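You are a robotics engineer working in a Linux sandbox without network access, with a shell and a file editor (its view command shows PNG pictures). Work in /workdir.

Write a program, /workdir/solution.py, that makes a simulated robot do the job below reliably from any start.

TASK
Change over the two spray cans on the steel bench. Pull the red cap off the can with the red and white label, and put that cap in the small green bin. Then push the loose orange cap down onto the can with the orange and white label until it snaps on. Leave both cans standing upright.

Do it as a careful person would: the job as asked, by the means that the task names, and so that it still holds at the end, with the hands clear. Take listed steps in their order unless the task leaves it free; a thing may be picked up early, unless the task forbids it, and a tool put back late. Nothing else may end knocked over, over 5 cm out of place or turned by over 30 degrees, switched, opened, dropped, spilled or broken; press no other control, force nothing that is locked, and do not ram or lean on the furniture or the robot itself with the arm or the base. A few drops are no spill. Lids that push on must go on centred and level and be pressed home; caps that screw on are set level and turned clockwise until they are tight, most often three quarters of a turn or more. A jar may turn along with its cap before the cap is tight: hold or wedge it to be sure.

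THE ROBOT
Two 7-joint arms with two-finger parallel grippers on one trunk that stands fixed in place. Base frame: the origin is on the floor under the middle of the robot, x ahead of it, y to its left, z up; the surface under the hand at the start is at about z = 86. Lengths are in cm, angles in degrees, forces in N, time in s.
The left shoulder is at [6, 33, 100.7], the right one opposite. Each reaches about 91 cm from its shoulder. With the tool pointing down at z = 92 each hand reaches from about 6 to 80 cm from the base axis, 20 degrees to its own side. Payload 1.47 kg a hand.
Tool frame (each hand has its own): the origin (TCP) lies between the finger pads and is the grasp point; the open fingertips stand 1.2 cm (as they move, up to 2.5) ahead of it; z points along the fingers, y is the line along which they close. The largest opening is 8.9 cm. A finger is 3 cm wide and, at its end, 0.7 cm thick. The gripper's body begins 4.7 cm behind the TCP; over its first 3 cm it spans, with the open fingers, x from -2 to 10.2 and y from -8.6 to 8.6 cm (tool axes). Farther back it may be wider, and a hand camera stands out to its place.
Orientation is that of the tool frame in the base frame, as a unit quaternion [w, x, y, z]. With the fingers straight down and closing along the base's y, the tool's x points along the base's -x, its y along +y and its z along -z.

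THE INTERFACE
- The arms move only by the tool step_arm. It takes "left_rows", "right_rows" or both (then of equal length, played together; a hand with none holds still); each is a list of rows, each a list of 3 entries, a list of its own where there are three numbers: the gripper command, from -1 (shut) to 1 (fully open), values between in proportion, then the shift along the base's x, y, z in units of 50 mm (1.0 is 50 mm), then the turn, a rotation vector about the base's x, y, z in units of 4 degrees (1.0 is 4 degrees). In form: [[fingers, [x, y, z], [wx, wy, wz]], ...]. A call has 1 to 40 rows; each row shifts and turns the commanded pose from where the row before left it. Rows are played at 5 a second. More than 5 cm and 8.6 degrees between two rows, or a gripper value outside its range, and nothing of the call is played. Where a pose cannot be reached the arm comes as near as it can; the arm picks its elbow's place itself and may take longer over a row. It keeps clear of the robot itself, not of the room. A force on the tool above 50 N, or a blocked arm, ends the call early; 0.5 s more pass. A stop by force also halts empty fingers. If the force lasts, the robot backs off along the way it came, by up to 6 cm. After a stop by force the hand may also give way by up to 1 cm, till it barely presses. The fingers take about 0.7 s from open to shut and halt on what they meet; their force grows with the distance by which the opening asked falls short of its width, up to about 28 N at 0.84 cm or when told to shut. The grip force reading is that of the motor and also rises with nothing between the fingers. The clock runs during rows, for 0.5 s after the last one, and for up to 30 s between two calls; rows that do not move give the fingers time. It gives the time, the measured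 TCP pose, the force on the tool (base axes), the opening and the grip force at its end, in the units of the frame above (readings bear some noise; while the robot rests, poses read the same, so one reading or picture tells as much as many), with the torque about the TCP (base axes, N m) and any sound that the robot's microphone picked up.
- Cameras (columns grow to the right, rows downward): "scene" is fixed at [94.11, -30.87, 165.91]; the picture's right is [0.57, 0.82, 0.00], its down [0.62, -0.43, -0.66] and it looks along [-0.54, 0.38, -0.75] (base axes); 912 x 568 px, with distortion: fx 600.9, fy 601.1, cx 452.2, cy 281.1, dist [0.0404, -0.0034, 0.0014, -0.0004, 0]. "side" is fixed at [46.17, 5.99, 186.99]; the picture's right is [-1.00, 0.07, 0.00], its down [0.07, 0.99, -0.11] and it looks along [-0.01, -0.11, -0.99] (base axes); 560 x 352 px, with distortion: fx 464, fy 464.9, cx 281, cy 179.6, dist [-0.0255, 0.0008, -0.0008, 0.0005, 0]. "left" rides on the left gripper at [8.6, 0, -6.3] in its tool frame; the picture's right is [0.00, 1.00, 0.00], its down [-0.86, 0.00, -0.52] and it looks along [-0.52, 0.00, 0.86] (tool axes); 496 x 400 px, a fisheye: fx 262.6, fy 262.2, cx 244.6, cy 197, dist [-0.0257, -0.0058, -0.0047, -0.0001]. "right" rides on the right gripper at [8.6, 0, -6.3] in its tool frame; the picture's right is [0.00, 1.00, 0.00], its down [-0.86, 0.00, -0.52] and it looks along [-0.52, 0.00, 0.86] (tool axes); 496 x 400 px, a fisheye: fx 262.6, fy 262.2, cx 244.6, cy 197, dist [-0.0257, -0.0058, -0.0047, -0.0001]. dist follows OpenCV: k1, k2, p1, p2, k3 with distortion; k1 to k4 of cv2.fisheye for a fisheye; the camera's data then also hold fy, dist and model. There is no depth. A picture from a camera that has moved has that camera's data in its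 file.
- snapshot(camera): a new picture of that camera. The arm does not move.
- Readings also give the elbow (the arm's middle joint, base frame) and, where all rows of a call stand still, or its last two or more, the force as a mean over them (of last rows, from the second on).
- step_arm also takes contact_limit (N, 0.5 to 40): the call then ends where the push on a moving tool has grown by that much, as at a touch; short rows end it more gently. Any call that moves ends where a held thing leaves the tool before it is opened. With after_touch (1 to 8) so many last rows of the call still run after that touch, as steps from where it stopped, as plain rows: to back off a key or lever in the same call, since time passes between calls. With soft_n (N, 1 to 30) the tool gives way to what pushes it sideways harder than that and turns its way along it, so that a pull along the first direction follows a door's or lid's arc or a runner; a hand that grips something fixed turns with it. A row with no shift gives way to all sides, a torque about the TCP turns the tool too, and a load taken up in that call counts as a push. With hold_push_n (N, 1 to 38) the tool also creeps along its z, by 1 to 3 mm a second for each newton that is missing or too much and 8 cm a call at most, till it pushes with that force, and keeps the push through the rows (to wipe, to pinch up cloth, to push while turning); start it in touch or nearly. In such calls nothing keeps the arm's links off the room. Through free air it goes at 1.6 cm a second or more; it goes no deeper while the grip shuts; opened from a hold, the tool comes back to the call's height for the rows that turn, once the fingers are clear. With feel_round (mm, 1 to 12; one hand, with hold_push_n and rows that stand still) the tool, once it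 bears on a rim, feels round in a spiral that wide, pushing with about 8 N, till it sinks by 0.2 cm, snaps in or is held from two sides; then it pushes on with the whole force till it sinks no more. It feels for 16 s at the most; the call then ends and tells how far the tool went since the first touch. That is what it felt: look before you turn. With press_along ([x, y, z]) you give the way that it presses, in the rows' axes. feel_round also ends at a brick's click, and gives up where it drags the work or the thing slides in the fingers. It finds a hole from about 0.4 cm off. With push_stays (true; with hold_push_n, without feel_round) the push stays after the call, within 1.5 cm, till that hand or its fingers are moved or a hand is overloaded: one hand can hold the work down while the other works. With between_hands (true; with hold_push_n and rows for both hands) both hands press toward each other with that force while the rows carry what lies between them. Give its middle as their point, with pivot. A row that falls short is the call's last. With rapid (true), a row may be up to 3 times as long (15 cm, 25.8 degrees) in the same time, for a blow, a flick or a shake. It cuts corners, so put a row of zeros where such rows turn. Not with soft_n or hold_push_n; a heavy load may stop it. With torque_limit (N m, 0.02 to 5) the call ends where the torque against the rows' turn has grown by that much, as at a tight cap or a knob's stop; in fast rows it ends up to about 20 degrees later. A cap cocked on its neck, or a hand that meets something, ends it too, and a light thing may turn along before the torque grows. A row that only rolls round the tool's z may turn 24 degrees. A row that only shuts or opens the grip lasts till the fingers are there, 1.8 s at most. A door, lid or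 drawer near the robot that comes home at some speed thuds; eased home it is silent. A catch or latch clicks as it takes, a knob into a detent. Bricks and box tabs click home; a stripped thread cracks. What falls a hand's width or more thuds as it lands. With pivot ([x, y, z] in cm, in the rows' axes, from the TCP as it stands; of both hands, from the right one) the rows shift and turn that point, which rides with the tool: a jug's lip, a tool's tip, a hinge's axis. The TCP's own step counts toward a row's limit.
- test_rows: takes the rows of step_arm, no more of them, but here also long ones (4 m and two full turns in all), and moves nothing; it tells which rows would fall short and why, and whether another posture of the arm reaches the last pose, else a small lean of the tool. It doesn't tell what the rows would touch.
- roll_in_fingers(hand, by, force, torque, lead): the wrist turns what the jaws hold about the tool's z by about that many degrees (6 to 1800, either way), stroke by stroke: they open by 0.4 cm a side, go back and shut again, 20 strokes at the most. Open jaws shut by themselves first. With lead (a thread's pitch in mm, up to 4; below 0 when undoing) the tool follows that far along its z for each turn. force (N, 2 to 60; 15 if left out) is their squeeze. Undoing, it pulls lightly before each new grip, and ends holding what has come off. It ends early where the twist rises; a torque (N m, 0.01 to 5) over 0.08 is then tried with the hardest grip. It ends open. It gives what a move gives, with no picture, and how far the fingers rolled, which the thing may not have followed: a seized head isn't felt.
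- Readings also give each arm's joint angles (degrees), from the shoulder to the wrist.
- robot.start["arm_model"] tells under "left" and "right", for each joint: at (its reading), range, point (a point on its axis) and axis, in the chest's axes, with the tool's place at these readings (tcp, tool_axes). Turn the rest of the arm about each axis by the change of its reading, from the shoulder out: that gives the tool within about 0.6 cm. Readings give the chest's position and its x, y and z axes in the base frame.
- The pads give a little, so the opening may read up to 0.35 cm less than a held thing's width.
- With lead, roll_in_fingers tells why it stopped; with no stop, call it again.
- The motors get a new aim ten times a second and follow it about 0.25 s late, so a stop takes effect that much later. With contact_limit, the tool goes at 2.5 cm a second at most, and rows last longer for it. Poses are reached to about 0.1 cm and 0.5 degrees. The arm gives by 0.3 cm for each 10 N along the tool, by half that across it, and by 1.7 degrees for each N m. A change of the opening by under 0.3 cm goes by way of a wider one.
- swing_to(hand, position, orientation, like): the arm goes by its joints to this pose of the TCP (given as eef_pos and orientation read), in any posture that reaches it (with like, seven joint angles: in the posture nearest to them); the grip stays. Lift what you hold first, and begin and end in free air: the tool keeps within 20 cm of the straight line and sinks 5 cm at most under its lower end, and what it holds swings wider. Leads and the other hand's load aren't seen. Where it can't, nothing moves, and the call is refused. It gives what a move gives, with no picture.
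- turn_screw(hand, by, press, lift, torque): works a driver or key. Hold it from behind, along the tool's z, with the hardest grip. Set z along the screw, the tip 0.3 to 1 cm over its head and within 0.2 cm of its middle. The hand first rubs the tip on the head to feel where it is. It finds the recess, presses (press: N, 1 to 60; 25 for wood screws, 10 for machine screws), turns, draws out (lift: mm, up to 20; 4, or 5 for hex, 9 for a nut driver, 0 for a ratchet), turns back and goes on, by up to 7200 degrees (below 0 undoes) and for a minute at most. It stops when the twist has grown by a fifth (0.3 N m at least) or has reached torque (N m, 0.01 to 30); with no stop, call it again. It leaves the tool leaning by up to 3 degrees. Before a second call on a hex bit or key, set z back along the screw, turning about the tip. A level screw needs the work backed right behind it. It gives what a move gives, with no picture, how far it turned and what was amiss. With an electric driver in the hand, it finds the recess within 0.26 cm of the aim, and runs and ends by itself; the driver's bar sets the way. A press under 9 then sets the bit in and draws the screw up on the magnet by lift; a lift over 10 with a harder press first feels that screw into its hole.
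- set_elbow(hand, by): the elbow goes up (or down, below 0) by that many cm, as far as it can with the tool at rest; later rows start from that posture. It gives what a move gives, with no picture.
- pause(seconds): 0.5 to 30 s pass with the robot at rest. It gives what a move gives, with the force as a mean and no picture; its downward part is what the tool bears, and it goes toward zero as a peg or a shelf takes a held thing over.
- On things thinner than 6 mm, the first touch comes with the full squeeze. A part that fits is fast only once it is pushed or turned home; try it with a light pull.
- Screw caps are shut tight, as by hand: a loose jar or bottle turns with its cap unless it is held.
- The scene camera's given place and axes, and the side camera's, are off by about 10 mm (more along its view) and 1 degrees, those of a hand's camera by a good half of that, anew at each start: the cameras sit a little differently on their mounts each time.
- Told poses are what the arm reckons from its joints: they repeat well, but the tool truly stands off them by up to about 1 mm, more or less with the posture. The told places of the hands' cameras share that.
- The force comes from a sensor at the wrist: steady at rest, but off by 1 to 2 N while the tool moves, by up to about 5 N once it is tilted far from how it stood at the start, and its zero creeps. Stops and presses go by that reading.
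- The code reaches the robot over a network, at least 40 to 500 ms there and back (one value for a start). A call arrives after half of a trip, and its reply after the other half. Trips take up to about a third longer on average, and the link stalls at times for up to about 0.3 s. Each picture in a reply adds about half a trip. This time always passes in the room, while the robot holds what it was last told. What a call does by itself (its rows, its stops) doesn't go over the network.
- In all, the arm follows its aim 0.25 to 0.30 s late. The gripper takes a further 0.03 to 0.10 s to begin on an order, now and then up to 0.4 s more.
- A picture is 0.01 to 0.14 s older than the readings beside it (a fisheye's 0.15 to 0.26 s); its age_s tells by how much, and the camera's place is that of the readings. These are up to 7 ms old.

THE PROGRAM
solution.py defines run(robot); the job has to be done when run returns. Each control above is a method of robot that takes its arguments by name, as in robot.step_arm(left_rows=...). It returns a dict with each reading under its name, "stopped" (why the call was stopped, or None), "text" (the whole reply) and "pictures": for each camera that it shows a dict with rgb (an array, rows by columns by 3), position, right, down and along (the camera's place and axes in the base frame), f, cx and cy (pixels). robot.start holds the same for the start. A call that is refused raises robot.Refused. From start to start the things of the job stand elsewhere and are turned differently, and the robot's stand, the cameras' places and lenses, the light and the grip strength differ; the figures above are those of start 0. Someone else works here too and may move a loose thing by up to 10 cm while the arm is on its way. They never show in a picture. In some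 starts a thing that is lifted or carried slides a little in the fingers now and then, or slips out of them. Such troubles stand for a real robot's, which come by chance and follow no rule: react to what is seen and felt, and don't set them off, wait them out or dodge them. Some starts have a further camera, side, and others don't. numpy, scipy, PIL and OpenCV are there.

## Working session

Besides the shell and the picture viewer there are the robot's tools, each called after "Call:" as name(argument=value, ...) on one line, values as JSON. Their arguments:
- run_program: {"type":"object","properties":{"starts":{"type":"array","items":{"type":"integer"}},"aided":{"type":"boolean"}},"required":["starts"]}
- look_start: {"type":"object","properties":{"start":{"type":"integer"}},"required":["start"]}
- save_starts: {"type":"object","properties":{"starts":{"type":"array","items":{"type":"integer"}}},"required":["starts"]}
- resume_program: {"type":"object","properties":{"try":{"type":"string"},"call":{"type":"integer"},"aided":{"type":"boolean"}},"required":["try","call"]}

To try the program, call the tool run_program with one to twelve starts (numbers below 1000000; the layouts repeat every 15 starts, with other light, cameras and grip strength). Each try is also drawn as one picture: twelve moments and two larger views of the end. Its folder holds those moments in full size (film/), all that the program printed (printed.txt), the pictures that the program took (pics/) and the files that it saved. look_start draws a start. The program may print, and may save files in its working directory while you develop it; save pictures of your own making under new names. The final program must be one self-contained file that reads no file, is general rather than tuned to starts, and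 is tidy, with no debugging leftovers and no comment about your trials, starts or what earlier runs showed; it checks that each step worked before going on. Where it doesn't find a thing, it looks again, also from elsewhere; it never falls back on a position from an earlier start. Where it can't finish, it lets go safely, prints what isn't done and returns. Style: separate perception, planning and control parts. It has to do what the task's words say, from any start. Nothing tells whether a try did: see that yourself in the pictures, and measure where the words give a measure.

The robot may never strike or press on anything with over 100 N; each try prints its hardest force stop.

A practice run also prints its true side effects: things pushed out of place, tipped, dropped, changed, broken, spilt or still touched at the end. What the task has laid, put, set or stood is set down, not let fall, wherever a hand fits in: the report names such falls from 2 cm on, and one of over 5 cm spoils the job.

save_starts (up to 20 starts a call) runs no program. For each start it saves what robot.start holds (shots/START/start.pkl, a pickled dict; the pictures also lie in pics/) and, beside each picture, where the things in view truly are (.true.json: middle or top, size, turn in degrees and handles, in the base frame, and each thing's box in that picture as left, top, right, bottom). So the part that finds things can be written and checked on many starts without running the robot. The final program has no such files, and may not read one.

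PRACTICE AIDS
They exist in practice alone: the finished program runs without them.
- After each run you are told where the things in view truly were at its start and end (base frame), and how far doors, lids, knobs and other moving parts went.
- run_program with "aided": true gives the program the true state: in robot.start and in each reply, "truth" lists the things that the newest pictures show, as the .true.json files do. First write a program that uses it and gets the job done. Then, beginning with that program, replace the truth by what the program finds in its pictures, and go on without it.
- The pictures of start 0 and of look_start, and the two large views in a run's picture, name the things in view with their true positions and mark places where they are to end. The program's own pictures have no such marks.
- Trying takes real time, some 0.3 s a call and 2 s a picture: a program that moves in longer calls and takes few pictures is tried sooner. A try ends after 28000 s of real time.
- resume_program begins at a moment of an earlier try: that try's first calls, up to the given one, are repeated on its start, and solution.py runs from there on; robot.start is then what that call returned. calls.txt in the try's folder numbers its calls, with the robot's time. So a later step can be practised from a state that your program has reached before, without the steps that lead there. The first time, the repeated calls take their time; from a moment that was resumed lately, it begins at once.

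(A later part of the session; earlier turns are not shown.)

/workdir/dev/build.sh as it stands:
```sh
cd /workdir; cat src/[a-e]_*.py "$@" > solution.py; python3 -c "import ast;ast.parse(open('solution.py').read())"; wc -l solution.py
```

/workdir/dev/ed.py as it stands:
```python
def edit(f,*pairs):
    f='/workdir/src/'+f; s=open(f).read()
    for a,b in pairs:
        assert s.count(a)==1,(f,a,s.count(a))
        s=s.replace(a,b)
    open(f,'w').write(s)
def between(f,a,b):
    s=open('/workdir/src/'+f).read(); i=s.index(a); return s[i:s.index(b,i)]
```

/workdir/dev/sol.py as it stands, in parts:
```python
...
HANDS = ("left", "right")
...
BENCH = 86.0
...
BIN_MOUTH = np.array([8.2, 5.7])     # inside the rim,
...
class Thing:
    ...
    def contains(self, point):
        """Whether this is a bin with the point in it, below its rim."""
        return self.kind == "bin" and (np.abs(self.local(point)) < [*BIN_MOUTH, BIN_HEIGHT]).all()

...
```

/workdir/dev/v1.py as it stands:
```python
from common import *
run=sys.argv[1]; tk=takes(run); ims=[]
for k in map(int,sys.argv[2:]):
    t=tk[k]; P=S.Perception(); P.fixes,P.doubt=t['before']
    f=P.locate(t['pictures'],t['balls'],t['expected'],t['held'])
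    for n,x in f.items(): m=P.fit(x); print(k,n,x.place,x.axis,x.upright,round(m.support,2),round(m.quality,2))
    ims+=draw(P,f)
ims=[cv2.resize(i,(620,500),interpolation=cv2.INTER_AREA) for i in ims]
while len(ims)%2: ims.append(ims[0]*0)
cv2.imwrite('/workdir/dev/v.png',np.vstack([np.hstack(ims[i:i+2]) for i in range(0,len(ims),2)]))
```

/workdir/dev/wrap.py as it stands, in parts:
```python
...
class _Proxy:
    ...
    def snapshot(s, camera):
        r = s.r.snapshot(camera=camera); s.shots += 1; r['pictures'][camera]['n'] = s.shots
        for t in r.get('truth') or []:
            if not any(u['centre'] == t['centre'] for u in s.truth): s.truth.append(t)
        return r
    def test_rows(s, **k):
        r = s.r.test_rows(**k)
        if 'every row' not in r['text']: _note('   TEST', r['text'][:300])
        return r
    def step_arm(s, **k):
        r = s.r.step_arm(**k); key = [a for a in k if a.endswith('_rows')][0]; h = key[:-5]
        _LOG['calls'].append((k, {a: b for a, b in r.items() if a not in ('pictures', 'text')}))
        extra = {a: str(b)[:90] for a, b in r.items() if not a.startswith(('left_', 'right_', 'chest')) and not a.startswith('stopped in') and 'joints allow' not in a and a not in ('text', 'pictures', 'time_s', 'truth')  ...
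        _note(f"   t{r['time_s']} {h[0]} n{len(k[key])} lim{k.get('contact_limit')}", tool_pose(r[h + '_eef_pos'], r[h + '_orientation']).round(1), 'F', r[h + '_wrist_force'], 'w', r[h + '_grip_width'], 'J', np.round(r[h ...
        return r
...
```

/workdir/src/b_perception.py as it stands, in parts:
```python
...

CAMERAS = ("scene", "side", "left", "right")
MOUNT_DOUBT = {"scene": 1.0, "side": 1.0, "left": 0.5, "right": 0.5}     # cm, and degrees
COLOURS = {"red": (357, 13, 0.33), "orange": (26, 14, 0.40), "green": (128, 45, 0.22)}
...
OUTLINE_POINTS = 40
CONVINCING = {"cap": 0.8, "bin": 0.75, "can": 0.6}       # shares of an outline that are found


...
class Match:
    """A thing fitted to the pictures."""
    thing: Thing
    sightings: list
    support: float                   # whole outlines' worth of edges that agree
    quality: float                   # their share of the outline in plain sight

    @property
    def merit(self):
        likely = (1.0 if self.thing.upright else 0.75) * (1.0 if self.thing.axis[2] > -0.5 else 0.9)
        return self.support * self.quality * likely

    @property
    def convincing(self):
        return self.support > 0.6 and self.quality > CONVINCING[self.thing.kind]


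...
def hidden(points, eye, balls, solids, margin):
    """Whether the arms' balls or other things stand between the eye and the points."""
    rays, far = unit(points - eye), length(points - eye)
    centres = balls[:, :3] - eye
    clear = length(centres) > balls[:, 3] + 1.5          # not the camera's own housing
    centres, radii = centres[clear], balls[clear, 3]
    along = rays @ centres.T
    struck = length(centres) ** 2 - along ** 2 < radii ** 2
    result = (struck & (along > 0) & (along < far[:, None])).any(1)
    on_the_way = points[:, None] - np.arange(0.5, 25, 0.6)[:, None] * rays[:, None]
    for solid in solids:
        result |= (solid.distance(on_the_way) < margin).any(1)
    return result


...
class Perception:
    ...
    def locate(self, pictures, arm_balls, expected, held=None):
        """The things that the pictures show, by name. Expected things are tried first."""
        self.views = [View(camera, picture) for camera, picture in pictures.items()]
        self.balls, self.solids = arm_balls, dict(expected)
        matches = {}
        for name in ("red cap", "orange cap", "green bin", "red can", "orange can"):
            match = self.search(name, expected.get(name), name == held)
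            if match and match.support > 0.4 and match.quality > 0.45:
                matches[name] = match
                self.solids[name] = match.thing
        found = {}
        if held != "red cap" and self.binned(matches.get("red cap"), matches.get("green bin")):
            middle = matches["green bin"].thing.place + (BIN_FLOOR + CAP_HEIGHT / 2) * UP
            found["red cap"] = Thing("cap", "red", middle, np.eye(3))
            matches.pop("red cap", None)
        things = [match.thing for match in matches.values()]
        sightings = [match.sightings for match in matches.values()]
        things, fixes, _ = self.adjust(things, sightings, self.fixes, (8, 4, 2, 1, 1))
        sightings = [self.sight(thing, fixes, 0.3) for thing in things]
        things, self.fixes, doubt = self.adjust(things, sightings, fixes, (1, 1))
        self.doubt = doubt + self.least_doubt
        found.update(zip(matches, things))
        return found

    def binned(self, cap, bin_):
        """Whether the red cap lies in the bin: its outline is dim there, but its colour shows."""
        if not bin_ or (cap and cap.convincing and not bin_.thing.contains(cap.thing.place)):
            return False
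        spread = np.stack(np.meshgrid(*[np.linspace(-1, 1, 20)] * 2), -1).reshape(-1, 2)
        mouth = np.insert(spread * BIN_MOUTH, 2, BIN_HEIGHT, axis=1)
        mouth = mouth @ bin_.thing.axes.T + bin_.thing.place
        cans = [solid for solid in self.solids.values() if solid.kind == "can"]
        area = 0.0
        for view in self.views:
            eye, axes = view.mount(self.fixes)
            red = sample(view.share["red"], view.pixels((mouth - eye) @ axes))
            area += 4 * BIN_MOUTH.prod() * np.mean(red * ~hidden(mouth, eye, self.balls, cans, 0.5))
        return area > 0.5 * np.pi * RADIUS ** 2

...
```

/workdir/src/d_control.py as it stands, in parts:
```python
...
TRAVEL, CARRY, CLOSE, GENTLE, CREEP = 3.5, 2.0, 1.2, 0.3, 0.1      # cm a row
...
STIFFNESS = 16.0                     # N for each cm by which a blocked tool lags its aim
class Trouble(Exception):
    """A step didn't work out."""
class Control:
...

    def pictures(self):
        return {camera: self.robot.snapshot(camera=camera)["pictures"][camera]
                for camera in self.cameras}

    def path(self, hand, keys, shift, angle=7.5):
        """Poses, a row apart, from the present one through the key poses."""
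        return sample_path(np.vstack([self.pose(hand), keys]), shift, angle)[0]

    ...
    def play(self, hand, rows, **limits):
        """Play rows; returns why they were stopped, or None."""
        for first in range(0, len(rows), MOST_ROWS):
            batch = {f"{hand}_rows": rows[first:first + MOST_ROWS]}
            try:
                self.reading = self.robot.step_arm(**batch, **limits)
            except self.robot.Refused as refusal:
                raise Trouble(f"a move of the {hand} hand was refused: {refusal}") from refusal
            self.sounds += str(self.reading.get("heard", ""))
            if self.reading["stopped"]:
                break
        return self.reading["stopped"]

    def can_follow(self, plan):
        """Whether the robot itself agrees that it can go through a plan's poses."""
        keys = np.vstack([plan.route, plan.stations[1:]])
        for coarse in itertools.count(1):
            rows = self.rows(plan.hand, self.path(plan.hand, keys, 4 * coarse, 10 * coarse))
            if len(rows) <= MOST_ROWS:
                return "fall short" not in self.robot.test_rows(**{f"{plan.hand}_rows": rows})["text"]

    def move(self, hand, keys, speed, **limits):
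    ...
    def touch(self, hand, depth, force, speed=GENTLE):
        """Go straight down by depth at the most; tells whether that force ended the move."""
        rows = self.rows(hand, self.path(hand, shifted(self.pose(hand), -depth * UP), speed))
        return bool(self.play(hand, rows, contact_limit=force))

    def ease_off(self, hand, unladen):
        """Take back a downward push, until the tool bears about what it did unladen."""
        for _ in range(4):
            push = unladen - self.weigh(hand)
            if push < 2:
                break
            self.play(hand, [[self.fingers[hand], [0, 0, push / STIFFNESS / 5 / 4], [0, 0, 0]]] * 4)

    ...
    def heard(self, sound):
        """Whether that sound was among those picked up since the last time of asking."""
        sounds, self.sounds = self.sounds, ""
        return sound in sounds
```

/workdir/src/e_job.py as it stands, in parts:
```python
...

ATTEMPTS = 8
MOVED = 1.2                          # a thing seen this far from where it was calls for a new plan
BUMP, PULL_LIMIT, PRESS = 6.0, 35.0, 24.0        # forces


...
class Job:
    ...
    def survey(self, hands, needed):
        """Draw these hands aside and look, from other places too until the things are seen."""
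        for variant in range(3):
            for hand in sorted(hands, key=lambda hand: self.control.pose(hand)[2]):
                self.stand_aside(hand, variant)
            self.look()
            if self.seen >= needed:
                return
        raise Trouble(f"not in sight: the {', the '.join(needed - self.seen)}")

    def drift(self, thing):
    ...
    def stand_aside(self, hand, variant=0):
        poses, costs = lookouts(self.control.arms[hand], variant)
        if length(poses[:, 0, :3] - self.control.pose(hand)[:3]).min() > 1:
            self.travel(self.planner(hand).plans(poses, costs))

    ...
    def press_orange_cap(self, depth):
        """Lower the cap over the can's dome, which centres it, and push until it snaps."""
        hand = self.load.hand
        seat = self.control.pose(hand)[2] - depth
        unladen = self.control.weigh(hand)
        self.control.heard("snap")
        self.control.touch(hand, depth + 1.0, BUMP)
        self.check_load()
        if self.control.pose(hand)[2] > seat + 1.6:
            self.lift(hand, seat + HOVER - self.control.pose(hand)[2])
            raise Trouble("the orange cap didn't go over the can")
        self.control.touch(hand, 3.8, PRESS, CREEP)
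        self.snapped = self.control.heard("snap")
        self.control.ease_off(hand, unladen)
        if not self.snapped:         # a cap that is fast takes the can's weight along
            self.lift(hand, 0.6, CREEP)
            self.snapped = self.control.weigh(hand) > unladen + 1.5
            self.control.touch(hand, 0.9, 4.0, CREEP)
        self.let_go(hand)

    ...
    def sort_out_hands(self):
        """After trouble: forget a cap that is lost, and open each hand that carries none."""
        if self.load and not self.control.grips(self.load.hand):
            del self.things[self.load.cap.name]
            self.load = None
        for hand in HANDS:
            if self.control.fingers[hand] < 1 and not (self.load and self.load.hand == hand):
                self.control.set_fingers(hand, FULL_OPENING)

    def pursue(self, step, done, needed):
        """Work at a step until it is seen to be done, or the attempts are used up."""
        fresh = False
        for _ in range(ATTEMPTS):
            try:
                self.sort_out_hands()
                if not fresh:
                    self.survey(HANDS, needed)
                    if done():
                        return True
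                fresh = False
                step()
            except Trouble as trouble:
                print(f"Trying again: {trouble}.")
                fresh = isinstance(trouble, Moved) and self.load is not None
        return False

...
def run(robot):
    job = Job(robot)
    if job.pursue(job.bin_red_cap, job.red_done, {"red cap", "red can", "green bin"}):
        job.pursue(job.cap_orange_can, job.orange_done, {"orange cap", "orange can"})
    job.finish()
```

View /workdir/dev/v.png

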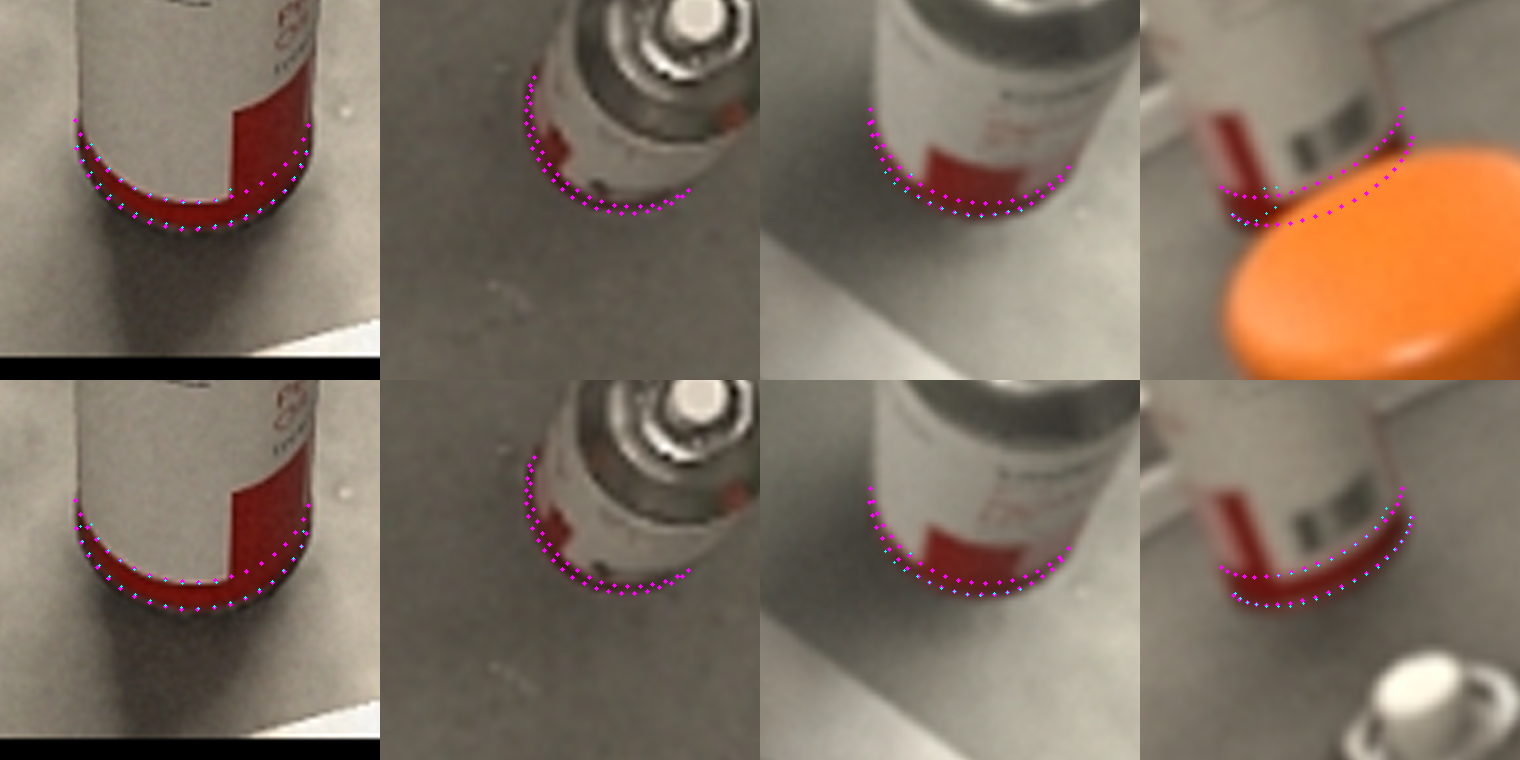

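```bash
cd /workdir && for r in runs/010_start10*; do grep -B3 -A3 'lim24' $r/detail.txt | cut -c1-200 | sed 's/J \[[^]]*\]//' | grep -E 'lim6|lim24' ; done
```

```text
   t218.1 l n22 lim6.0 [ 48.7 -18.5 103.2 -90.    0.3  53.3] F [0.3, -1.1, 0.6] w 6.48  {'stopped': 'stopped in row 22 (left hand): the force on the tool changed by as m
   t227.8 l n38 lim24.0 [ 48.8 -18.7 101.4 -90.    0.4  52.3] F [-1.3, 0.4, 21.6] w 6.48  {'heard': 'snap'}
   t248.4 l n22 lim6.0 [  45.4  -10.2  102.3 -129.6    0.4   89.5] F [0.1, 0.0, 1.0] w 6.51  {'stopped': 'stopped in row 22 (left hand): the force on the tool changed by
   t257.9 l n38 lim24.0 [  45.5  -10.2  100.9 -129.5    0.7   89.7] F [0.5, -1.2, 1.3] w 6.49  {'stopped': 'stopped in row 35 (left hand): the force on the tool changed 
   t137.1 l n22 lim6.0 [ 72.2   3.6 103.3 -60.1  -0.1  53.4] F [-0.3, -0.6, 2.5] w 6.52  {'stopped': 'stopped in row 22 (left hand): the force on the tool changed by as 
   t146.6 l n38 lim24.0 [ 72.3   3.6 101.7 -59.9   0.5  52.2] F [-2.3, 0.5, 24.3] w 6.48  {'heard': 'snap'}
   t156.1 r n22 lim6.0 [ 59.  -14.7 102.2  99.7   0.1  90.1] F [0.2, 0.0, 0.4] w 6.53  {'stopped': 'stopped in row 21 (right hand): the force on the tool changed by as m
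   t162.4 r n38 lim24.0 [ 59.1 -14.7 101.9  99.5  -0.5  89.7] F [0.2, 0.5, 0.6] w 6.53  {'stopped': 'stopped in row 21 (right hand): the force on the tool changed by as 
   t158.3 r n22 lim6.0 [ 59.  -14.8 102.2  80.2  -0.2  90.1] F [-0.7, 0.0, 0.4] w 6.6  {'stopped': 'stopped in row 22 (right hand): the force on the tool changed by as m
   t166.8 r n38 lim24.0 [ 59.1 -14.8 100.8  80.2  -0.5  90. ] F [0.3, 1.2, 0.8] w 6.6  {'stopped': 'stopped in row 32 (right hand): the force on the tool changed by as m
   t143.5 r n22 lim6.0 [ 50.4 -10.4 102.2 109.9  -0.2  89.5] F [-0.2, 0.0, 0.4] w 6.54  {'stopped': 'stopped in row 21 (right hand): the force on the tool changed by as 
   t151.8 r n38 lim24.0 [ 50.5 -10.4 100.9 109.9  -0.5  89.4] F [-1.4, -0.6, 2.4] w 6.54  {'stopped': 'stopped in row 32 (right hand): the force on the tool changed by a
   t201.5 l n22 lim6.0 [  47.4  -10.   102.2 -110.2    0.2   89.5] F [-0.5, 0.7, 1.4] w 6.56  {'stopped': 'stopped in row 21 (left hand): the force on the tool changed b
   t209.4 l n38 lim24.0 [  47.4  -10.   101.6 -109.9    0.2   89.1] F [0.5, -0.1, -1.6] w 6.48  {'stopped': 'stopped in row 25 (left hand): the force on the tool changed
   t134.6 l n22 lim6.0 [  45.7   -5.   102.3 -129.9    0.1   90. ] F [-0.3, 0.3, 1.2] w 6.61  {'stopped': 'stopped in row 21 (left hand): the force on the tool ch
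   t143.0 l n38 lim24.0 [  45.9   -5.   100.7 -129.9    0.9   90.2] F [0.9, 0.6, 1.2] w 6.61  {'stopped': 'stopped in row 33 (left hand): the force on the tool ch
   t172.7 r n22 lim6.0 [ 55.3  -7.  102.2 110.2  -0.1  89.2] F [-0.1, 0.1, 1.0] w 6.57  {'stopped': 'stopped in row 21 (right hand): the force on the tool changed by as 
   t181.6 r n38 lim24.0 [ 55.3  -7.  100.9 109.9  -0.7  89.1] F [0.0, -0.3, 1.0] w 6.57  {'stopped': 'stopped in row 33 (right hand): the force on the tool changed by as
   t159.5 r n22 lim6.0 [ 58.8  -4.9 102.2 100.    0.2  90. ] F [0.1, -0.4, 0.5] w 6.5  {'stopped': 'stopped in row 21 (right hand): the force on the tool changed by as m
   t168.3 r n38 lim24.0 [ 58.8  -4.8 100.8 100.   -0.4  89.8] F [-0.1, -0.5, 0.8] w 6.5  {'stopped': 'stopped in row 33 (right hand): the force on the tool changed by as
   t246.4 l n22 lim6.0 [ 57.6  -4.3 102.5 -90.1  -0.1  60.3] F [-0.1, 0.5, 1.2] w 6.6  {'stopped': 'stopped in row 21 (left hand): the force on the tool changed by as mu
   t255.4 l n38 lim24.0 [ 57.6  -4.4 100.8 -90.1   0.4  59.9] F [0.6, -0.4, 0.8] w 6.6  {'stopped': 'stopped in row 34 (left hand): the force on the tool changed by as m
   t438.9 r n22 lim6.0 [ 50.   -9.9 102.3  79.9  -0.   90.3] F [0.2, -0.7, 1.1] w 6.53  {'stopped': 'stopped in row 21 (right hand): the force on the tool changed by as 
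   t447.7 r n38 lim24.0 [ 50.   -9.8 100.9  80.   -0.1  90.1] F [0.1, 0.2, 0.5] w 6.47  {'stopped': 'stopped in row 33 (right hand): the force on the tool changed by as 
```

```bash
cd /workdir && python3 - <<'EOF'
import sys; sys.path.insert(0,'dev')
from ed import *
edit('b_perception.py',
('''    on_the_way = points[:, None] - np.arange(0.5, 25, 0.6)[:, None] * rays[:, None]
''','''    on_the_way = points[:, None] - np.arange(0.5, min(far.min(), 50), 0.7)[:, None] * rays[:, None]
'''),
('''CAMERAS = ("scene", "side", "left", "right")
''','''NAMES = ("red cap", "orange cap", "green bin", "red can", "orange can")
CAMERAS = ("scene", "side", "left", "right")
'''),
('''CONVINCING = {"cap": 0.8, "bin": 0.75, "can": 0.6}       # shares of an outline that are found
''','''CREDIBLE = {"cap": 0.45, "bin": 0.45, "can": 0.38}       # shares of an outline that are found
CONVINCING = {"cap": 0.8, "bin": 0.75, "can": 0.6}
'''),
('''    @property
    def convincing(self):''','''    @property
    def credible(self):
        return self.support > 0.4 and self.quality > CREDIBLE[self.thing.kind]

    @property
    def convincing(self):'''),
('''        for name in ("red cap", "orange cap", "green bin", "red can", "orange can"):
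''','''        for name in NAMES:
'''),
('''match and match.support > 0.4 and match.quality > 0.45:''','''match and match.credible:'''),
('''        cans = [solid for solid in self.solids.values() if solid.kind == "can"]
''','''        beside = [solid for solid in self.solids.values()
                  if not bin_.thing.contains(np.r_[solid.place[:2], BENCH])]
'''),
('''            area += 4 * BIN_MOUTH.prod() * np.mean(red * ~hidden(mouth, eye, self.balls, cans, 0.5))
''','''            red[hidden(mouth, eye, self.balls, beside, 0.8)] = 0
            area += 4 * BIN_MOUTH.prod() * red.mean()
'''))
edit('d_control.py',
('''    def pictures(self):
        return {camera: self.robot.snapshot(camera=camera)["pictures"][camera]
                for camera in self.cameras}
''','''    def ask(self, control, **arguments):
        try:
            return control(**arguments)
        except self.robot.Refused as refusal:
            raise Trouble(f"the robot refused a call: {refusal}") from refusal

    def pictures(self):
        return {camera: self.ask(self.robot.snapshot, camera=camera)["pictures"][camera]
                for camera in self.cameras}
'''),
('''            try:
                self.reading = self.robot.step_arm(**batch, **limits)
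            except self.robot.Refused as refusal:
                raise Trouble(f"a move of the {hand} hand was refused: {refusal}") from refusal
''','''            self.reading = self.ask(self.robot.step_arm, **batch, **limits)
'''),
('''                return "fall short" not in self.robot.test_rows(**{f"{plan.hand}_rows": rows})["text"]
''','''                reply = self.ask(self.robot.test_rows, **{f"{plan.hand}_rows": rows})
                return "fall short" not in reply["text"]
'''))
edit('e_job.py',
('''ATTEMPTS = 8
''','''ATTEMPTS = 12
'''),
('''BUMP, PULL_LIMIT, PRESS = 6.0, 35.0, 24.0        # forces
''','''BUMP, PULL_LIMIT = 6.0, 35.0         # forces
PRESSES = (14.0, 19.0, 25.0, 33.0)   # no harder than needed, or the fingers slide down the cap
'''),
('''            if self.seen >= needed:
                return
        raise Trouble(f"not in sight: the {', the '.join(needed - self.seen)}")
''','''            if self.seen >= needed and len(self.things) == len(NAMES):
                break
        if needed - self.seen:
            raise Trouble(f"not in sight: the {', the '.join(needed - self.seen)}")
'''),
('''        self.control.touch(hand, 3.8, PRESS, CREEP)
        self.snapped = self.control.heard("snap")
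        self.control.ease_off(hand, unladen)
        if not self.snapped:         # a cap that is fast takes the can's weight along
''','''        for force in PRESSES:
            self.control.touch(hand, 1.2 + force / STIFFNESS, force, CREEP)
            self.control.ease_off(hand, unladen)
            self.snapped = self.control.heard("snap")
            if self.snapped:
                break
        else:                        # a cap that is fast takes the can's weight along
'''),
('''        for _ in range(ATTEMPTS):
            try:
                self.sort_out_hands()
                if not fresh:
                    self.survey(HANDS, needed)
                    if done():
                        return True
                fresh = False
                step()
''','''        for attempt in range(ATTEMPTS + 1):
            try:
                self.sort_out_hands()
                if not fresh:
                    self.survey(HANDS, needed)
                    if done():
                        return True
                fresh = False
                if attempt < ATTEMPTS:
                    step()
'''),
('''                for hand in HANDS:
                    self.stand_aside(hand)
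                break
''','''                self.survey(HANDS, {"red can", "orange can"})
                break
'''),
('''{"red cap", "red can", "green bin"}''','''{"red cap", "green bin"}'''))
EOF
cd dev; for a in "010_start1012 7 14 21 28" "008_start13 15 27" "008_start10 22" "010_start1009 18"; do python3 v1.py $a | grep red; done
```

```text
7 red cap [ 50.1   11.99 101.3 ] [-0. -0.  1.] True 2.3 0.77
14 red cap [ 50.26  11.95 101.3 ] [-0. -0.  1.] True 2.35 0.78
21 red cap [ 50.51  11.86 101.3 ] [-0. -0.  1.] True 2.12 0.71
28 red cap [ 50.69  11.79 101.3 ] [-0. -0.  1.] True 2.4 0.8
15 red cap [90.79 -3.68 88.8 ] [0. 0. 1.] True 1.4 0.48
15 red can [72.46 21.71 86.  ] [-0.  0.  1.] True 2.22 0.78
27 red cap [90.73 -3.63 88.8 ] [0. 0. 1.] True 1.4 0.48
27 red can [72.4  21.71 86.  ] [-0.  0.  1.] True 2.17 0.78
22 red cap [91.28  4.67 88.8 ] [0. 0. 1.] True 0.48 0.15
22 red can [68.96 10.8  86.  ] [ 0. -0.  1.] True 2.17 0.72
18 red cap [77.93  6.98 88.8 ] [0. 0. 1.] True 1.6 0.54
18 red can [59.57 21.9  86.  ] [-0.  0.  1.] True 1.08 0.49
```

```bash
cd /workdir && bash dev/build.sh dev/wrap.py
```

```text
1538 solution.py
```

Call:
run_program(starts=[2013,2114,2215,2316,2417,2518,2619,2720,2821,2922,3023,3124])

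```text
start 2013: the program ran to its end; ended at 483 s after 406 calls; force stops 0; side effects: degreaser/cap on the floor; picture: runs/012_start2013/film.png
truly, at the start (base frame, cm): penetrating oil can middle [45.7, 17.0, 94.1], turned -90.0 degrees; lid middle [45.7, 17.0, 101.3], turned -90.0 degrees; small green bin middle [67.4, 8.6, 89.0], turned 139.0 degrees; brake cleaner can middle [45.7, -5.0, 94.1], turned -90.0 degrees; lid middle [42.0, 5.0, 88.3], turned -90.0 degrees
truly, at the end (base frame, cm): penetrating oil can middle [45.7, 17.0, 94.1], turned -91.0 degrees; lid middle [64.4, 9.8, 88.8], turned -102.0 degrees; small green bin middle [67.4, 8.6, 89.0], turned 139.0 degrees; brake cleaner can middle [45.7, -5.0, 94.1], turned -90.0 degrees; steel cross member middle [65.0, -31.5, 87.9], turned -89.0 degrees; steel cross member middle [65.7, 36.0, 87.9], turned -2.0 degrees
truly, parts that move: part sensor plunger slides from 0 (shut) to 6 (open) mm: -0 at the start, -0 to -0 on the way, -0 at the end; red jig clamp arm turns from -3 (shut) to 91 (open) degrees: 88 at the start, 88 to 88 on the way, 88 at the end
Trying again: the left hand didn't arrive: stopped in row 12 (left hand): the held thing left the tool; the co
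Trying again: no clear way was found.
Trying again: no clear way was found.
Trying again: the left hand didn't arrive: stopped in row 11 (left hand): the held thing left the tool; the co
Trying again: not in sight: the orange cap.
Trying again: not in sight: the orange cap.
Trying again: not in sight: the orange cap.
Trying again: not in sight: the orange cap.
Trying again: not in sight: the orange cap.
Trying again: not in sight: the orange cap.
Trying again: not in sight: the orange cap.
Trying again: not in sight: the orange cap.
Trying again: not in sight: the orange cap.
Not done: the orange cap is not snapped on.

start 2114: the program ran to its end; ended at 179 s after 131 calls; force stops 0; side effects: none; picture: runs/012_start2114/film.png
truly, at the start (base frame, cm): penetrating oil can middle [58.9, 6.5, 94.1], turned 50.0 degrees; lid middle [58.9, 6.5, 101.3], turned 50.0 degrees; small green bin middle [75.5, 7.9, 89.0], turned 102.0 degrees; brake cleaner can middle [58.9, -14.5, 94.1], turned 118.0 degrees; lid middle [42.0, 0.0, 88.3], turned -90.0 degrees; steel cross member middle [60.1, 31.0, 87.9], turned -2.0 degrees
truly, at the end (base frame, cm): penetrating oil can middle [58.9, 6.5, 94.1], turned 51.0 degrees; lid middle [75.6, 8.0, 88.8], turned -2.0 degrees; small green bin middle [75.5, 7.9, 89.0], turned 102.0 degrees; brake cleaner can middle [58.8, -14.5, 94.1], turned 118.0 degrees; lid middle [58.8, -14.5, 101.3], turned -116.0 degrees; steel cross member middle [60.1, 31.0, 87.9], turned -2.0 degrees; steel cross member middle [65.0, -36.5, 87.9], turned -88.0 degrees; part sensor plunger middle [74.2, -60.0, 90.5], slid to -0.0 (shut 0.0, open 0.6); red jig clamp arm middle [81.1, -64.5, 99.4], turned to 88.0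 degrees (shut -3.0, open 91.0); steel cross member middle [87.0, -37.0, 87.9], turned -92.0 degrees
truly, parts that move: part sensor plunger slides from 0 (shut) to 6 (open) mm: -0 at the start, -0 to -0 on the way, -0 at the end; red jig clamp arm turns from -3 (shut) to 91 (open) degrees: 88 at the start, 88 to 88 on the way, 88 at the end
Done.

start 2215: the program ran to its end; ended at 398 s after 338 calls; force stops 0; side effects: none; picture: runs/012_start2215/film.png
truly, at the start (base frame, cm): penetrating oil can middle [68.9, 10.9, 94.1], turned -145.0 degrees; lid middle [68.9, 10.9, 101.3], turned -145.0 degrees; small green bin middle [91.3, 4.7, 89.0], turned 173.0 degrees; brake cleaner can middle [68.6, -10.2, 94.1], turned -13.0 degrees; lid middle [42.0, 0.0, 88.3], turned -90.0 degrees
truly, at the end (base frame, cm): penetrating oil can middle [69.0, 10.8, 94.1], turned -146.0 degrees; lid middle [55.7, 15.4, 88.3], turned -133.0 degrees; small green bin middle [91.3, 4.7, 89.0], turned 173.0 degrees; brake cleaner can middle [68.6, -10.2, 94.1], turned -13.0 degrees; steel cross member middle [65.0, -36.5, 87.9], turned -89.0 degrees; part sensor plunger middle [74.2, -60.0, 90.5], slid to -0.0 (shut 0.0, open 0.6); red jig clamp arm middle [81.1, -64.5, 99.4], turned to 88.0 degrees (shut -3.0, open 91.0); steel cross member middle [86.1, 31.0, 87.9], turned -2.0 degrees; steel cross member middle [87.0, -37.0, 87.9], turned -92.0 degrees
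truly, parts that move: part sensor plunger slides from 0 (shut) to 6 (open) mm: -0 at the start, -0 to -0 on the way, -0 at the end; red jig clamp arm turns from -3 (shut) to 91 (open) degrees: 88 at the start, 88 to 88 on the way, 88 at the end
Trying again: the red cap has turned in the fingers.
Trying again: the red cap has turned in the fingers.
Trying again: the red cap has turned in the fingers.
Trying again: the red cap has turned in the fingers.
Trying again: the red cap has turned in the fingers.
Trying again: the red cap has turned in the fingers.
Trying again: the red cap has turned in the fingers.
Not done: the red cap is not in the bin; the orange cap is not snapped on.

start 2316: the program ran to its end; ended at 215 s after 131 calls; force stops 0; side effects: none; picture: runs/012_start2316/film.png
truly, at the start (base frame, cm): penetrating oil can middle [59.7, 8.4, 94.1], turned 72.0 degrees; lid middle [59.7, 8.4, 101.3], turned 72.0 degrees; small green bin middle [88.9, 2.5, 89.0], turned -26.0 degrees; brake cleaner can middle [57.5, -4.7, 94.1], turned 39.0 degrees; lid middle [42.0, 5.0, 88.3], turned -90.0 degrees
truly, at the end (base frame, cm): penetrating oil can middle [59.7, 8.4, 94.1], turned 72.0 degrees; lid middle [87.6, 3.1, 88.8], turned 10.0 degrees; small green bin middle [88.9, 2.5, 89.0], turned -26.0 degrees; brake cleaner can middle [57.5, -4.7, 94.1], turned 39.0 degrees; steel cross member middle [65.0, -31.5, 87.9], turned -89.0 degrees; lid middle [57.5, -4.7, 101.3], turned -106.0 degrees; part sensor plunger middle [74.2, -55.0, 90.5], slid to -0.0 (shut 0.0, open 0.6); red jig clamp arm middle [81.1, -59.5, 99.4], turned to 88.0 degrees (shut -3.0, open 91.0); steel cross member middle [82.5, 36.0, 87.9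], turned -2.0 degrees; part sensor plunger middle [62.8, -70.0, 90.5], slid to -0.0 (shut 0.0, open 0.6); steel cross member middle [87.0, -32.0, 87.9], turned -92.0 degrees
truly, parts that move: part sensor plunger slides from 0 (shut) to 6 (open) mm: -0 at the start, -0 to -0 on the way, -0 at the end; red jig clamp arm turns from -3 (shut) to 91 (open) degrees: 88 at the start, 88 to 88 on the way, 88 at the end
Done.

start 2417: the program ran to its end; ended at 175 s after 131 calls; force stops 0; side effects: none; picture: runs/012_start2417/film.png
truly, at the start (base frame, cm): penetrating oil can middle [47.4, 12.0, 94.1], turned -90.0 degrees; lid middle [47.4, 12.0, 101.3], turned -90.0 degrees; small green bin middle [72.3, 9.8, 89.0], turned 156.0 degrees; brake cleaner can middle [47.4, -10.0, 94.1], turned -90.0 degrees; lid middle [42.0, 0.0, 88.3], turned -90.0 degrees
truly, at the end (base frame, cm): penetrating oil can middle [47.3, 12.0, 94.1], turned -90.0 degrees; lid middle [72.4, 9.9, 88.8], turned -123.0 degrees; small green bin middle [72.3, 9.8, 89.0], turned 156.0 degrees; brake cleaner can middle [47.5, -10.1, 94.1], turned -90.0 degrees; steel cross member middle [65.0, -36.5, 87.9], turned -88.0 degrees; lid middle [47.5, -10.1, 101.3], turned -92.0 degrees; steel cross member middle [67.4, 31.0, 87.9], turned -2.0 degrees; part sensor plunger middle [74.2, -60.0, 90.5], slid to -0.0 (shut 0.0, open 0.6); red jig clamp arm middle [81.1, -64.5, 99.4], turned to 88.0 degrees (shut -3.0, open 91.0); steel cross member middle [87.0, -37.0, 87.9], turned -92.0 degrees
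truly, parts that move: part sensor plunger slides from 0 (shut) to 6 (open) mm: -0 at the start, -0 to -0 on the way, -0 at the end; red jig clamp arm turns from -3 (shut) to 91 (open) degrees: 88 at the start, 88 to 88 on the way, 88 at the end
Done.

start 2518: the program ran to its end; ended at 231 s after 169 calls; force stops 0; side effects: none; picture: runs/012_start2518/film.png
truly, at the start (base frame, cm): penetrating oil can middle [72.2, 21.7, 94.1], turned 77.0 degrees; lid middle [72.2, 21.7, 101.3], turned 77.0 degrees; small green bin middle [90.6, -3.7, 89.0], turned -95.0 degrees; brake cleaner can middle [72.5, 3.0, 94.1], turned 41.0 degrees; lid middle [47.0, 5.0, 88.3], turned -90.0 degrees
truly, at the end (base frame, cm): penetrating oil can middle [72.2, 21.7, 94.1], turned 77.0 degrees; lid middle [91.7, -3.7, 88.8], turned 36.0 degrees; small green bin middle [90.6, -3.7, 89.0], turned -95.0 degrees; brake cleaner can middle [72.5, 3.2, 94.1], turned 40.0 degrees; steel cross member middle [70.0, -31.5, 87.9], turned -89.0 degrees; lid middle [72.5, 3.2, 101.3], turned -62.0 degrees; part sensor plunger middle [79.2, -55.0, 90.5], slid to -0.0 (shut 0.0, open 0.6)
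truly, parts that move: part sensor plunger slides from 0 (shut) to 6 (open) mm: -0 at the start, -0 to -0 on the way, -0 at the end
Trying again: the left hand didn't arrive: stopped in row 12 (left hand): the held thing left the tool; the co
Done.

start 2619: the program ran to its end; ended at 172 s after 131 calls; force stops 0; side effects: none; picture: runs/012_start2619/film.png
truly, at the start (base frame, cm): penetrating oil can middle [37.0, 17.0, 94.1], turned -90.0 degrees; lid middle [37.0, 17.0, 101.3], turned -90.0 degrees; small green bin middle [63.0, 7.1, 89.0], turned -30.0 degrees; brake cleaner can middle [56.1, -8.5, 94.1], turned 89.0 degrees; lid middle [42.0, 5.0, 88.3], turned -90.0 degrees; steel cross member middle [65.0, -31.5, 87.9], turned -89.0 degrees
truly, at the end (base frame, cm): penetrating oil can middle [37.0, 17.0, 94.1], turned -90.0 degrees; lid middle [63.2, 7.2, 88.8], turned -129.0 degrees; small green bin middle [63.0, 7.1, 89.0], turned -30.0 degrees; brake cleaner can middle [56.0, -8.4, 94.1], turned 89.0 degrees; steel cross member middle [57.0, 36.0, 87.9], turned -2.0 degrees; steel cross member middle [65.0, -31.5, 87.9], turned -89.0 degrees; lid middle [56.0, -8.4, 101.3], turned -109.0 degrees; part sensor plunger middle [74.2, -55.0, 90.5], slid to -0.0 (shut 0.0, open 0.6); red jig clamp arm middle [81.1, -59.5, 99.4], turned to 88.0 degrees (shut -3.0, open 91.0); part sensor plunger middle [62.8, -70.0, 90.5], slid to -0.0 (shut 0.0, open 0.6); steel cross member middle [87.0, -32.0, 87.9], turned -92.0 degrees
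truly, parts that move: part sensor plunger slides from 0 (shut) to 6 (open) mm: -0 at the start, -0 to -0 on the way, -0 at the end; red jig clamp arm turns from -3 (shut) to 91 (open) degrees: 88 at the start, 88 to 88 on the way, 88 at the end
Done.

start 2720: the program ran to its end; ended at 180 s after 131 calls; force stops 0; side effects: none; picture: runs/012_start2720/film.png
truly, at the start (base frame, cm): penetrating oil can middle [59.3, 11.7, 94.1], turned -40.0 degrees; lid middle [59.3, 11.7, 101.3], turned -40.0 degrees; small green bin middle [89.4, -3.9, 89.0], turned 83.0 degrees; brake cleaner can middle [58.7, -4.8, 94.1], turned 128.0 degrees; lid middle [42.0, 0.0, 88.3], turned -90.0 degrees
truly, at the end (base frame, cm): penetrating oil can middle [59.3, 11.7, 94.1], turned -40.0 degrees; lid middle [90.3, -5.3, 88.8], turned -82.0 degrees; small green bin middle [89.4, -3.9, 89.0], turned 83.0 degrees; brake cleaner can middle [58.6, -4.8, 94.1], turned 128.0 degrees; steel cross member middle [65.0, -36.5, 87.9], turned -88.0 degrees; lid middle [58.6, -4.8, 101.3], turned -106.0 degrees; part sensor plunger middle [74.2, -60.0, 90.5], slid to -0.0 (shut 0.0, open 0.6); red jig clamp arm middle [81.1, -64.5, 99.4], turned to 88.0 degrees (shut -3.0, open 91.0); steel cross member middle [86.1, 31.0, 87.9], turned -2.0 degrees; steel cross member middle [87.0, -37.0, 87.9], turned -92.0 degrees
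truly, parts that move: part sensor plunger slides from 0 (shut) to 6 (open) mm: -0 at the start, -0 to -0 on the way, -0 at the end; red jig clamp arm turns from -3 (shut) to 91 (open) degrees: 88 at the start, 88 to 88 on the way, 88 at the end
Done.

start 2821: the program ran to its end; ended at 191 s after 131 calls; force stops 0; side effects: none; picture: runs/012_start2821/film.png
truly, at the start (base frame, cm): penetrating oil can middle [52.4, 13.8, 94.1], turned 105.0 degrees; lid middle [52.4, 13.8, 101.3], turned 105.0 degrees; small green bin middle [69.7, 9.0, 89.0], turned 105.0 degrees; brake cleaner can middle [50.5, -10.3, 94.1], turned 130.0 degrees; lid middle [37.0, 0.0, 88.3], turned -90.0 degrees; steel cross member middle [61.0, 31.0, 87.9], turned -2.0 degrees
truly, at the end (base frame, cm): penetrating oil can middle [52.3, 13.8, 94.1], turned 105.0 degrees; lid middle [69.8, 9.0, 88.8], turned 36.0 degrees; small green bin middle [69.7, 9.0, 89.0], turned 105.0 degrees; brake cleaner can middle [50.4, -10.3, 94.1], turned 130.0 degrees; steel cross member middle [61.0, 31.0, 87.9], turned -2.0 degrees; lid middle [50.4, -10.3, 101.3], turned -106.0 degrees; steel cross member middle [60.0, -36.5, 87.9], turned -89.0 degrees; part sensor plunger middle [69.2, -60.0, 90.5], slid to -0.0 (shut 0.0, open 0.6); red jig clamp arm middle [76.1, -64.5, 99.4], turned to 88.0 degrees (shut -3.0, open 91.0); steel cross member middle [82.0, -37.0, 87.9], turned -92.0 degrees
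truly, parts that move: part sensor plunger slides from 0 (shut) to 6 (open) mm: -0 at the start, -0 to -0 on the way, -0 at the end; red jig clamp arm turns from -3 (shut) to 91 (open) degrees: 88 at the start, 88 to 88 on the way, 88 at the end
Done.

start 2922: the program ran to its end; ended at 156 s after 131 calls; force stops 0; side effects: none; picture: runs/012_start2922/film.png
truly, at the start (base frame, cm): penetrating oil can middle [56.0, 10.1, 94.1], turned -80.0 degrees; lid middle [56.0, 10.1, 101.3], turned -80.0 degrees; small green bin middle [68.2, -12.2, 89.0], turned 129.0 degrees; brake cleaner can middle [45.8, -9.9, 94.1], turned 64.0 degrees; lid middle [32.0, -10.0, 88.3], turned -90.0 degrees
truly, at the end (base frame, cm): penetrating oil can middle [56.0, 10.1, 94.1], turned -80.0 degrees; lid middle [68.4, -12.1, 88.8], turned -121.0 degrees; small green bin middle [68.2, -12.2, 89.0], turned 129.0 degrees; brake cleaner can middle [45.7, -9.9, 94.1], turned 64.0 degrees; steel cross member middle [55.0, -46.5, 87.9], turned -89.0 degrees; lid middle [45.7, -9.9, 101.3], turned -75.0 degrees; steel cross member middle [77.0, -47.0, 87.9], turned -92.0 degrees; steel cross member middle [77.3, 21.0, 87.9], turned -2.0 degrees; part sensor plunger middle [64.2, -70.0, 90.5], slid to -0.0 (shut 0.0, open 0.6); red jig clamp arm middle [71.0, -74.5, 99.4], turned to 88.0 degrees (shut -3.0, open 91.0)
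truly, parts that move: part sensor plunger slides from 0 (shut) to 6 (open) mm: -0 at the start, -0 to -0 on the way, -0 at the end; red jig clamp arm turns from -3 (shut) to 91 (open) degrees: 88 at the start, 88 to 88 on the way, 88 at the end
Done.

start 3023: the program ran to its end; ended at 198 s after 153 calls; force stops 0; side effects: none; picture: runs/012_start3023/film.png
truly, at the start (base frame, cm): penetrating oil can middle [51.7, 2.0, 94.1], turned -122.0 degrees; lid middle [51.7, 2.0, 101.3], turned -122.0 degrees; small green bin middle [68.1, 0.0, 89.0], turned -3.0 degrees; brake cleaner can middle [51.7, -15.7, 94.1], turned 101.0 degrees; lid middle [37.0, -5.0, 88.3], turned -90.0 degrees
truly, at the end (base frame, cm): penetrating oil can middle [51.8, 2.0, 94.1], turned -121.0 degrees; lid middle [68.1, 0.2, 88.8], turned -113.0 degrees; small green bin middle [68.2, 0.1, 89.0], turned -3.0 degrees; brake cleaner can middle [51.4, -15.7, 94.1], turned 101.0 degrees; lid middle [51.4, -15.7, 101.3], turned -112.0 degrees; steel cross member middle [60.0, -41.5, 87.9], turned -89.0 degrees; steel cross member middle [67.0, 26.0, 87.9], turned -2.0 degrees; steel cross member middle [82.0, -42.0, 87.9], turned -92.0 degrees; part sensor plunger middle [69.2, -65.0, 90.5], slid to -0.0 (shut 0.0, open 0.6); red jig clamp arm middle [76.0, -69.5, 99.4], turned to 88.0 degrees (shut -3.0, open 91.0)
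truly, parts that move: part sensor plunger slides from 0 (shut) to 6 (open) mm: -0 at the start, -0 to -0 on the way, -0 at the end; red jig clamp arm turns from -3 (shut) to 91 (open) degrees: 88 at the start, 88 to 88 on the way, 88 at the end
Trying again: the red cap met something on its way down.
Done.

start 3124: the program ran to its end; ended at 197 s after 131 calls; force stops 0; side effects: none; picture: runs/012_start3124/film.png
truly, at the start (base frame, cm): penetrating oil can middle [59.4, 21.8, 94.1], turned -109.0 degrees; lid middle [59.4, 21.8, 101.3], turned -109.0 degrees; small green bin middle [77.9, 6.9, 89.0], turned 38.0 degrees; brake cleaner can middle [55.3, -7.1, 94.1], turned 163.0 degrees; lid middle [37.0, 5.0, 88.3], turned -90.0 degrees; steel cross member middle [60.0, -31.5, 87.9], turned -88.0 degrees
truly, at the end (base frame, cm): penetrating oil can middle [59.4, 21.9, 94.1], turned -109.0 degrees; lid middle [77.9, 6.7, 88.8], turned -75.0 degrees; small green bin middle [77.9, 6.9, 89.0], turned 38.0 degrees; brake cleaner can middle [55.3, -7.1, 94.1], turned 163.0 degrees; steel cross member middle [60.0, -31.5, 87.9], turned -88.0 degrees; steel cross member middle [64.8, 36.0, 87.9], turned -2.0 degrees; lid middle [55.3, -7.1, 101.3], turned -113.0 degrees; part sensor plunger middle [69.2, -55.0, 90.5], slid to -0.0 (shut 0.0, open 0.6); red jig clamp arm middle [76.1, -59.5, 99.4], turned to 88.0 degrees (shut -3.0, open 91.0); steel cross member middle [82.0, -32.0, 87.9], turned -92.0 degrees; part sensor plunger middle [57.8, -70.0, 90.5], slid to -0.0 (shut 0.0, open 0.6); red jig clamp middle [83.6, -59.5, 94.4], turned to 88.0 degrees (shut 0.0, open 88.0)
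truly, parts that move: part sensor plunger slides from 0 (shut) to 6 (open) mm: -0 at the start, -0 to -0 on the way, -0 at the end; red jig clamp arm turns from -3 (shut) to 91 (open) degrees: 88 at the start, 88 to 88 on the way, 88 at the end; red jig clamp turns from 0 (shut) to 88 (open) degrees: 88 at the start, 88 to 88 on the way, 88 at the end
Done.
```

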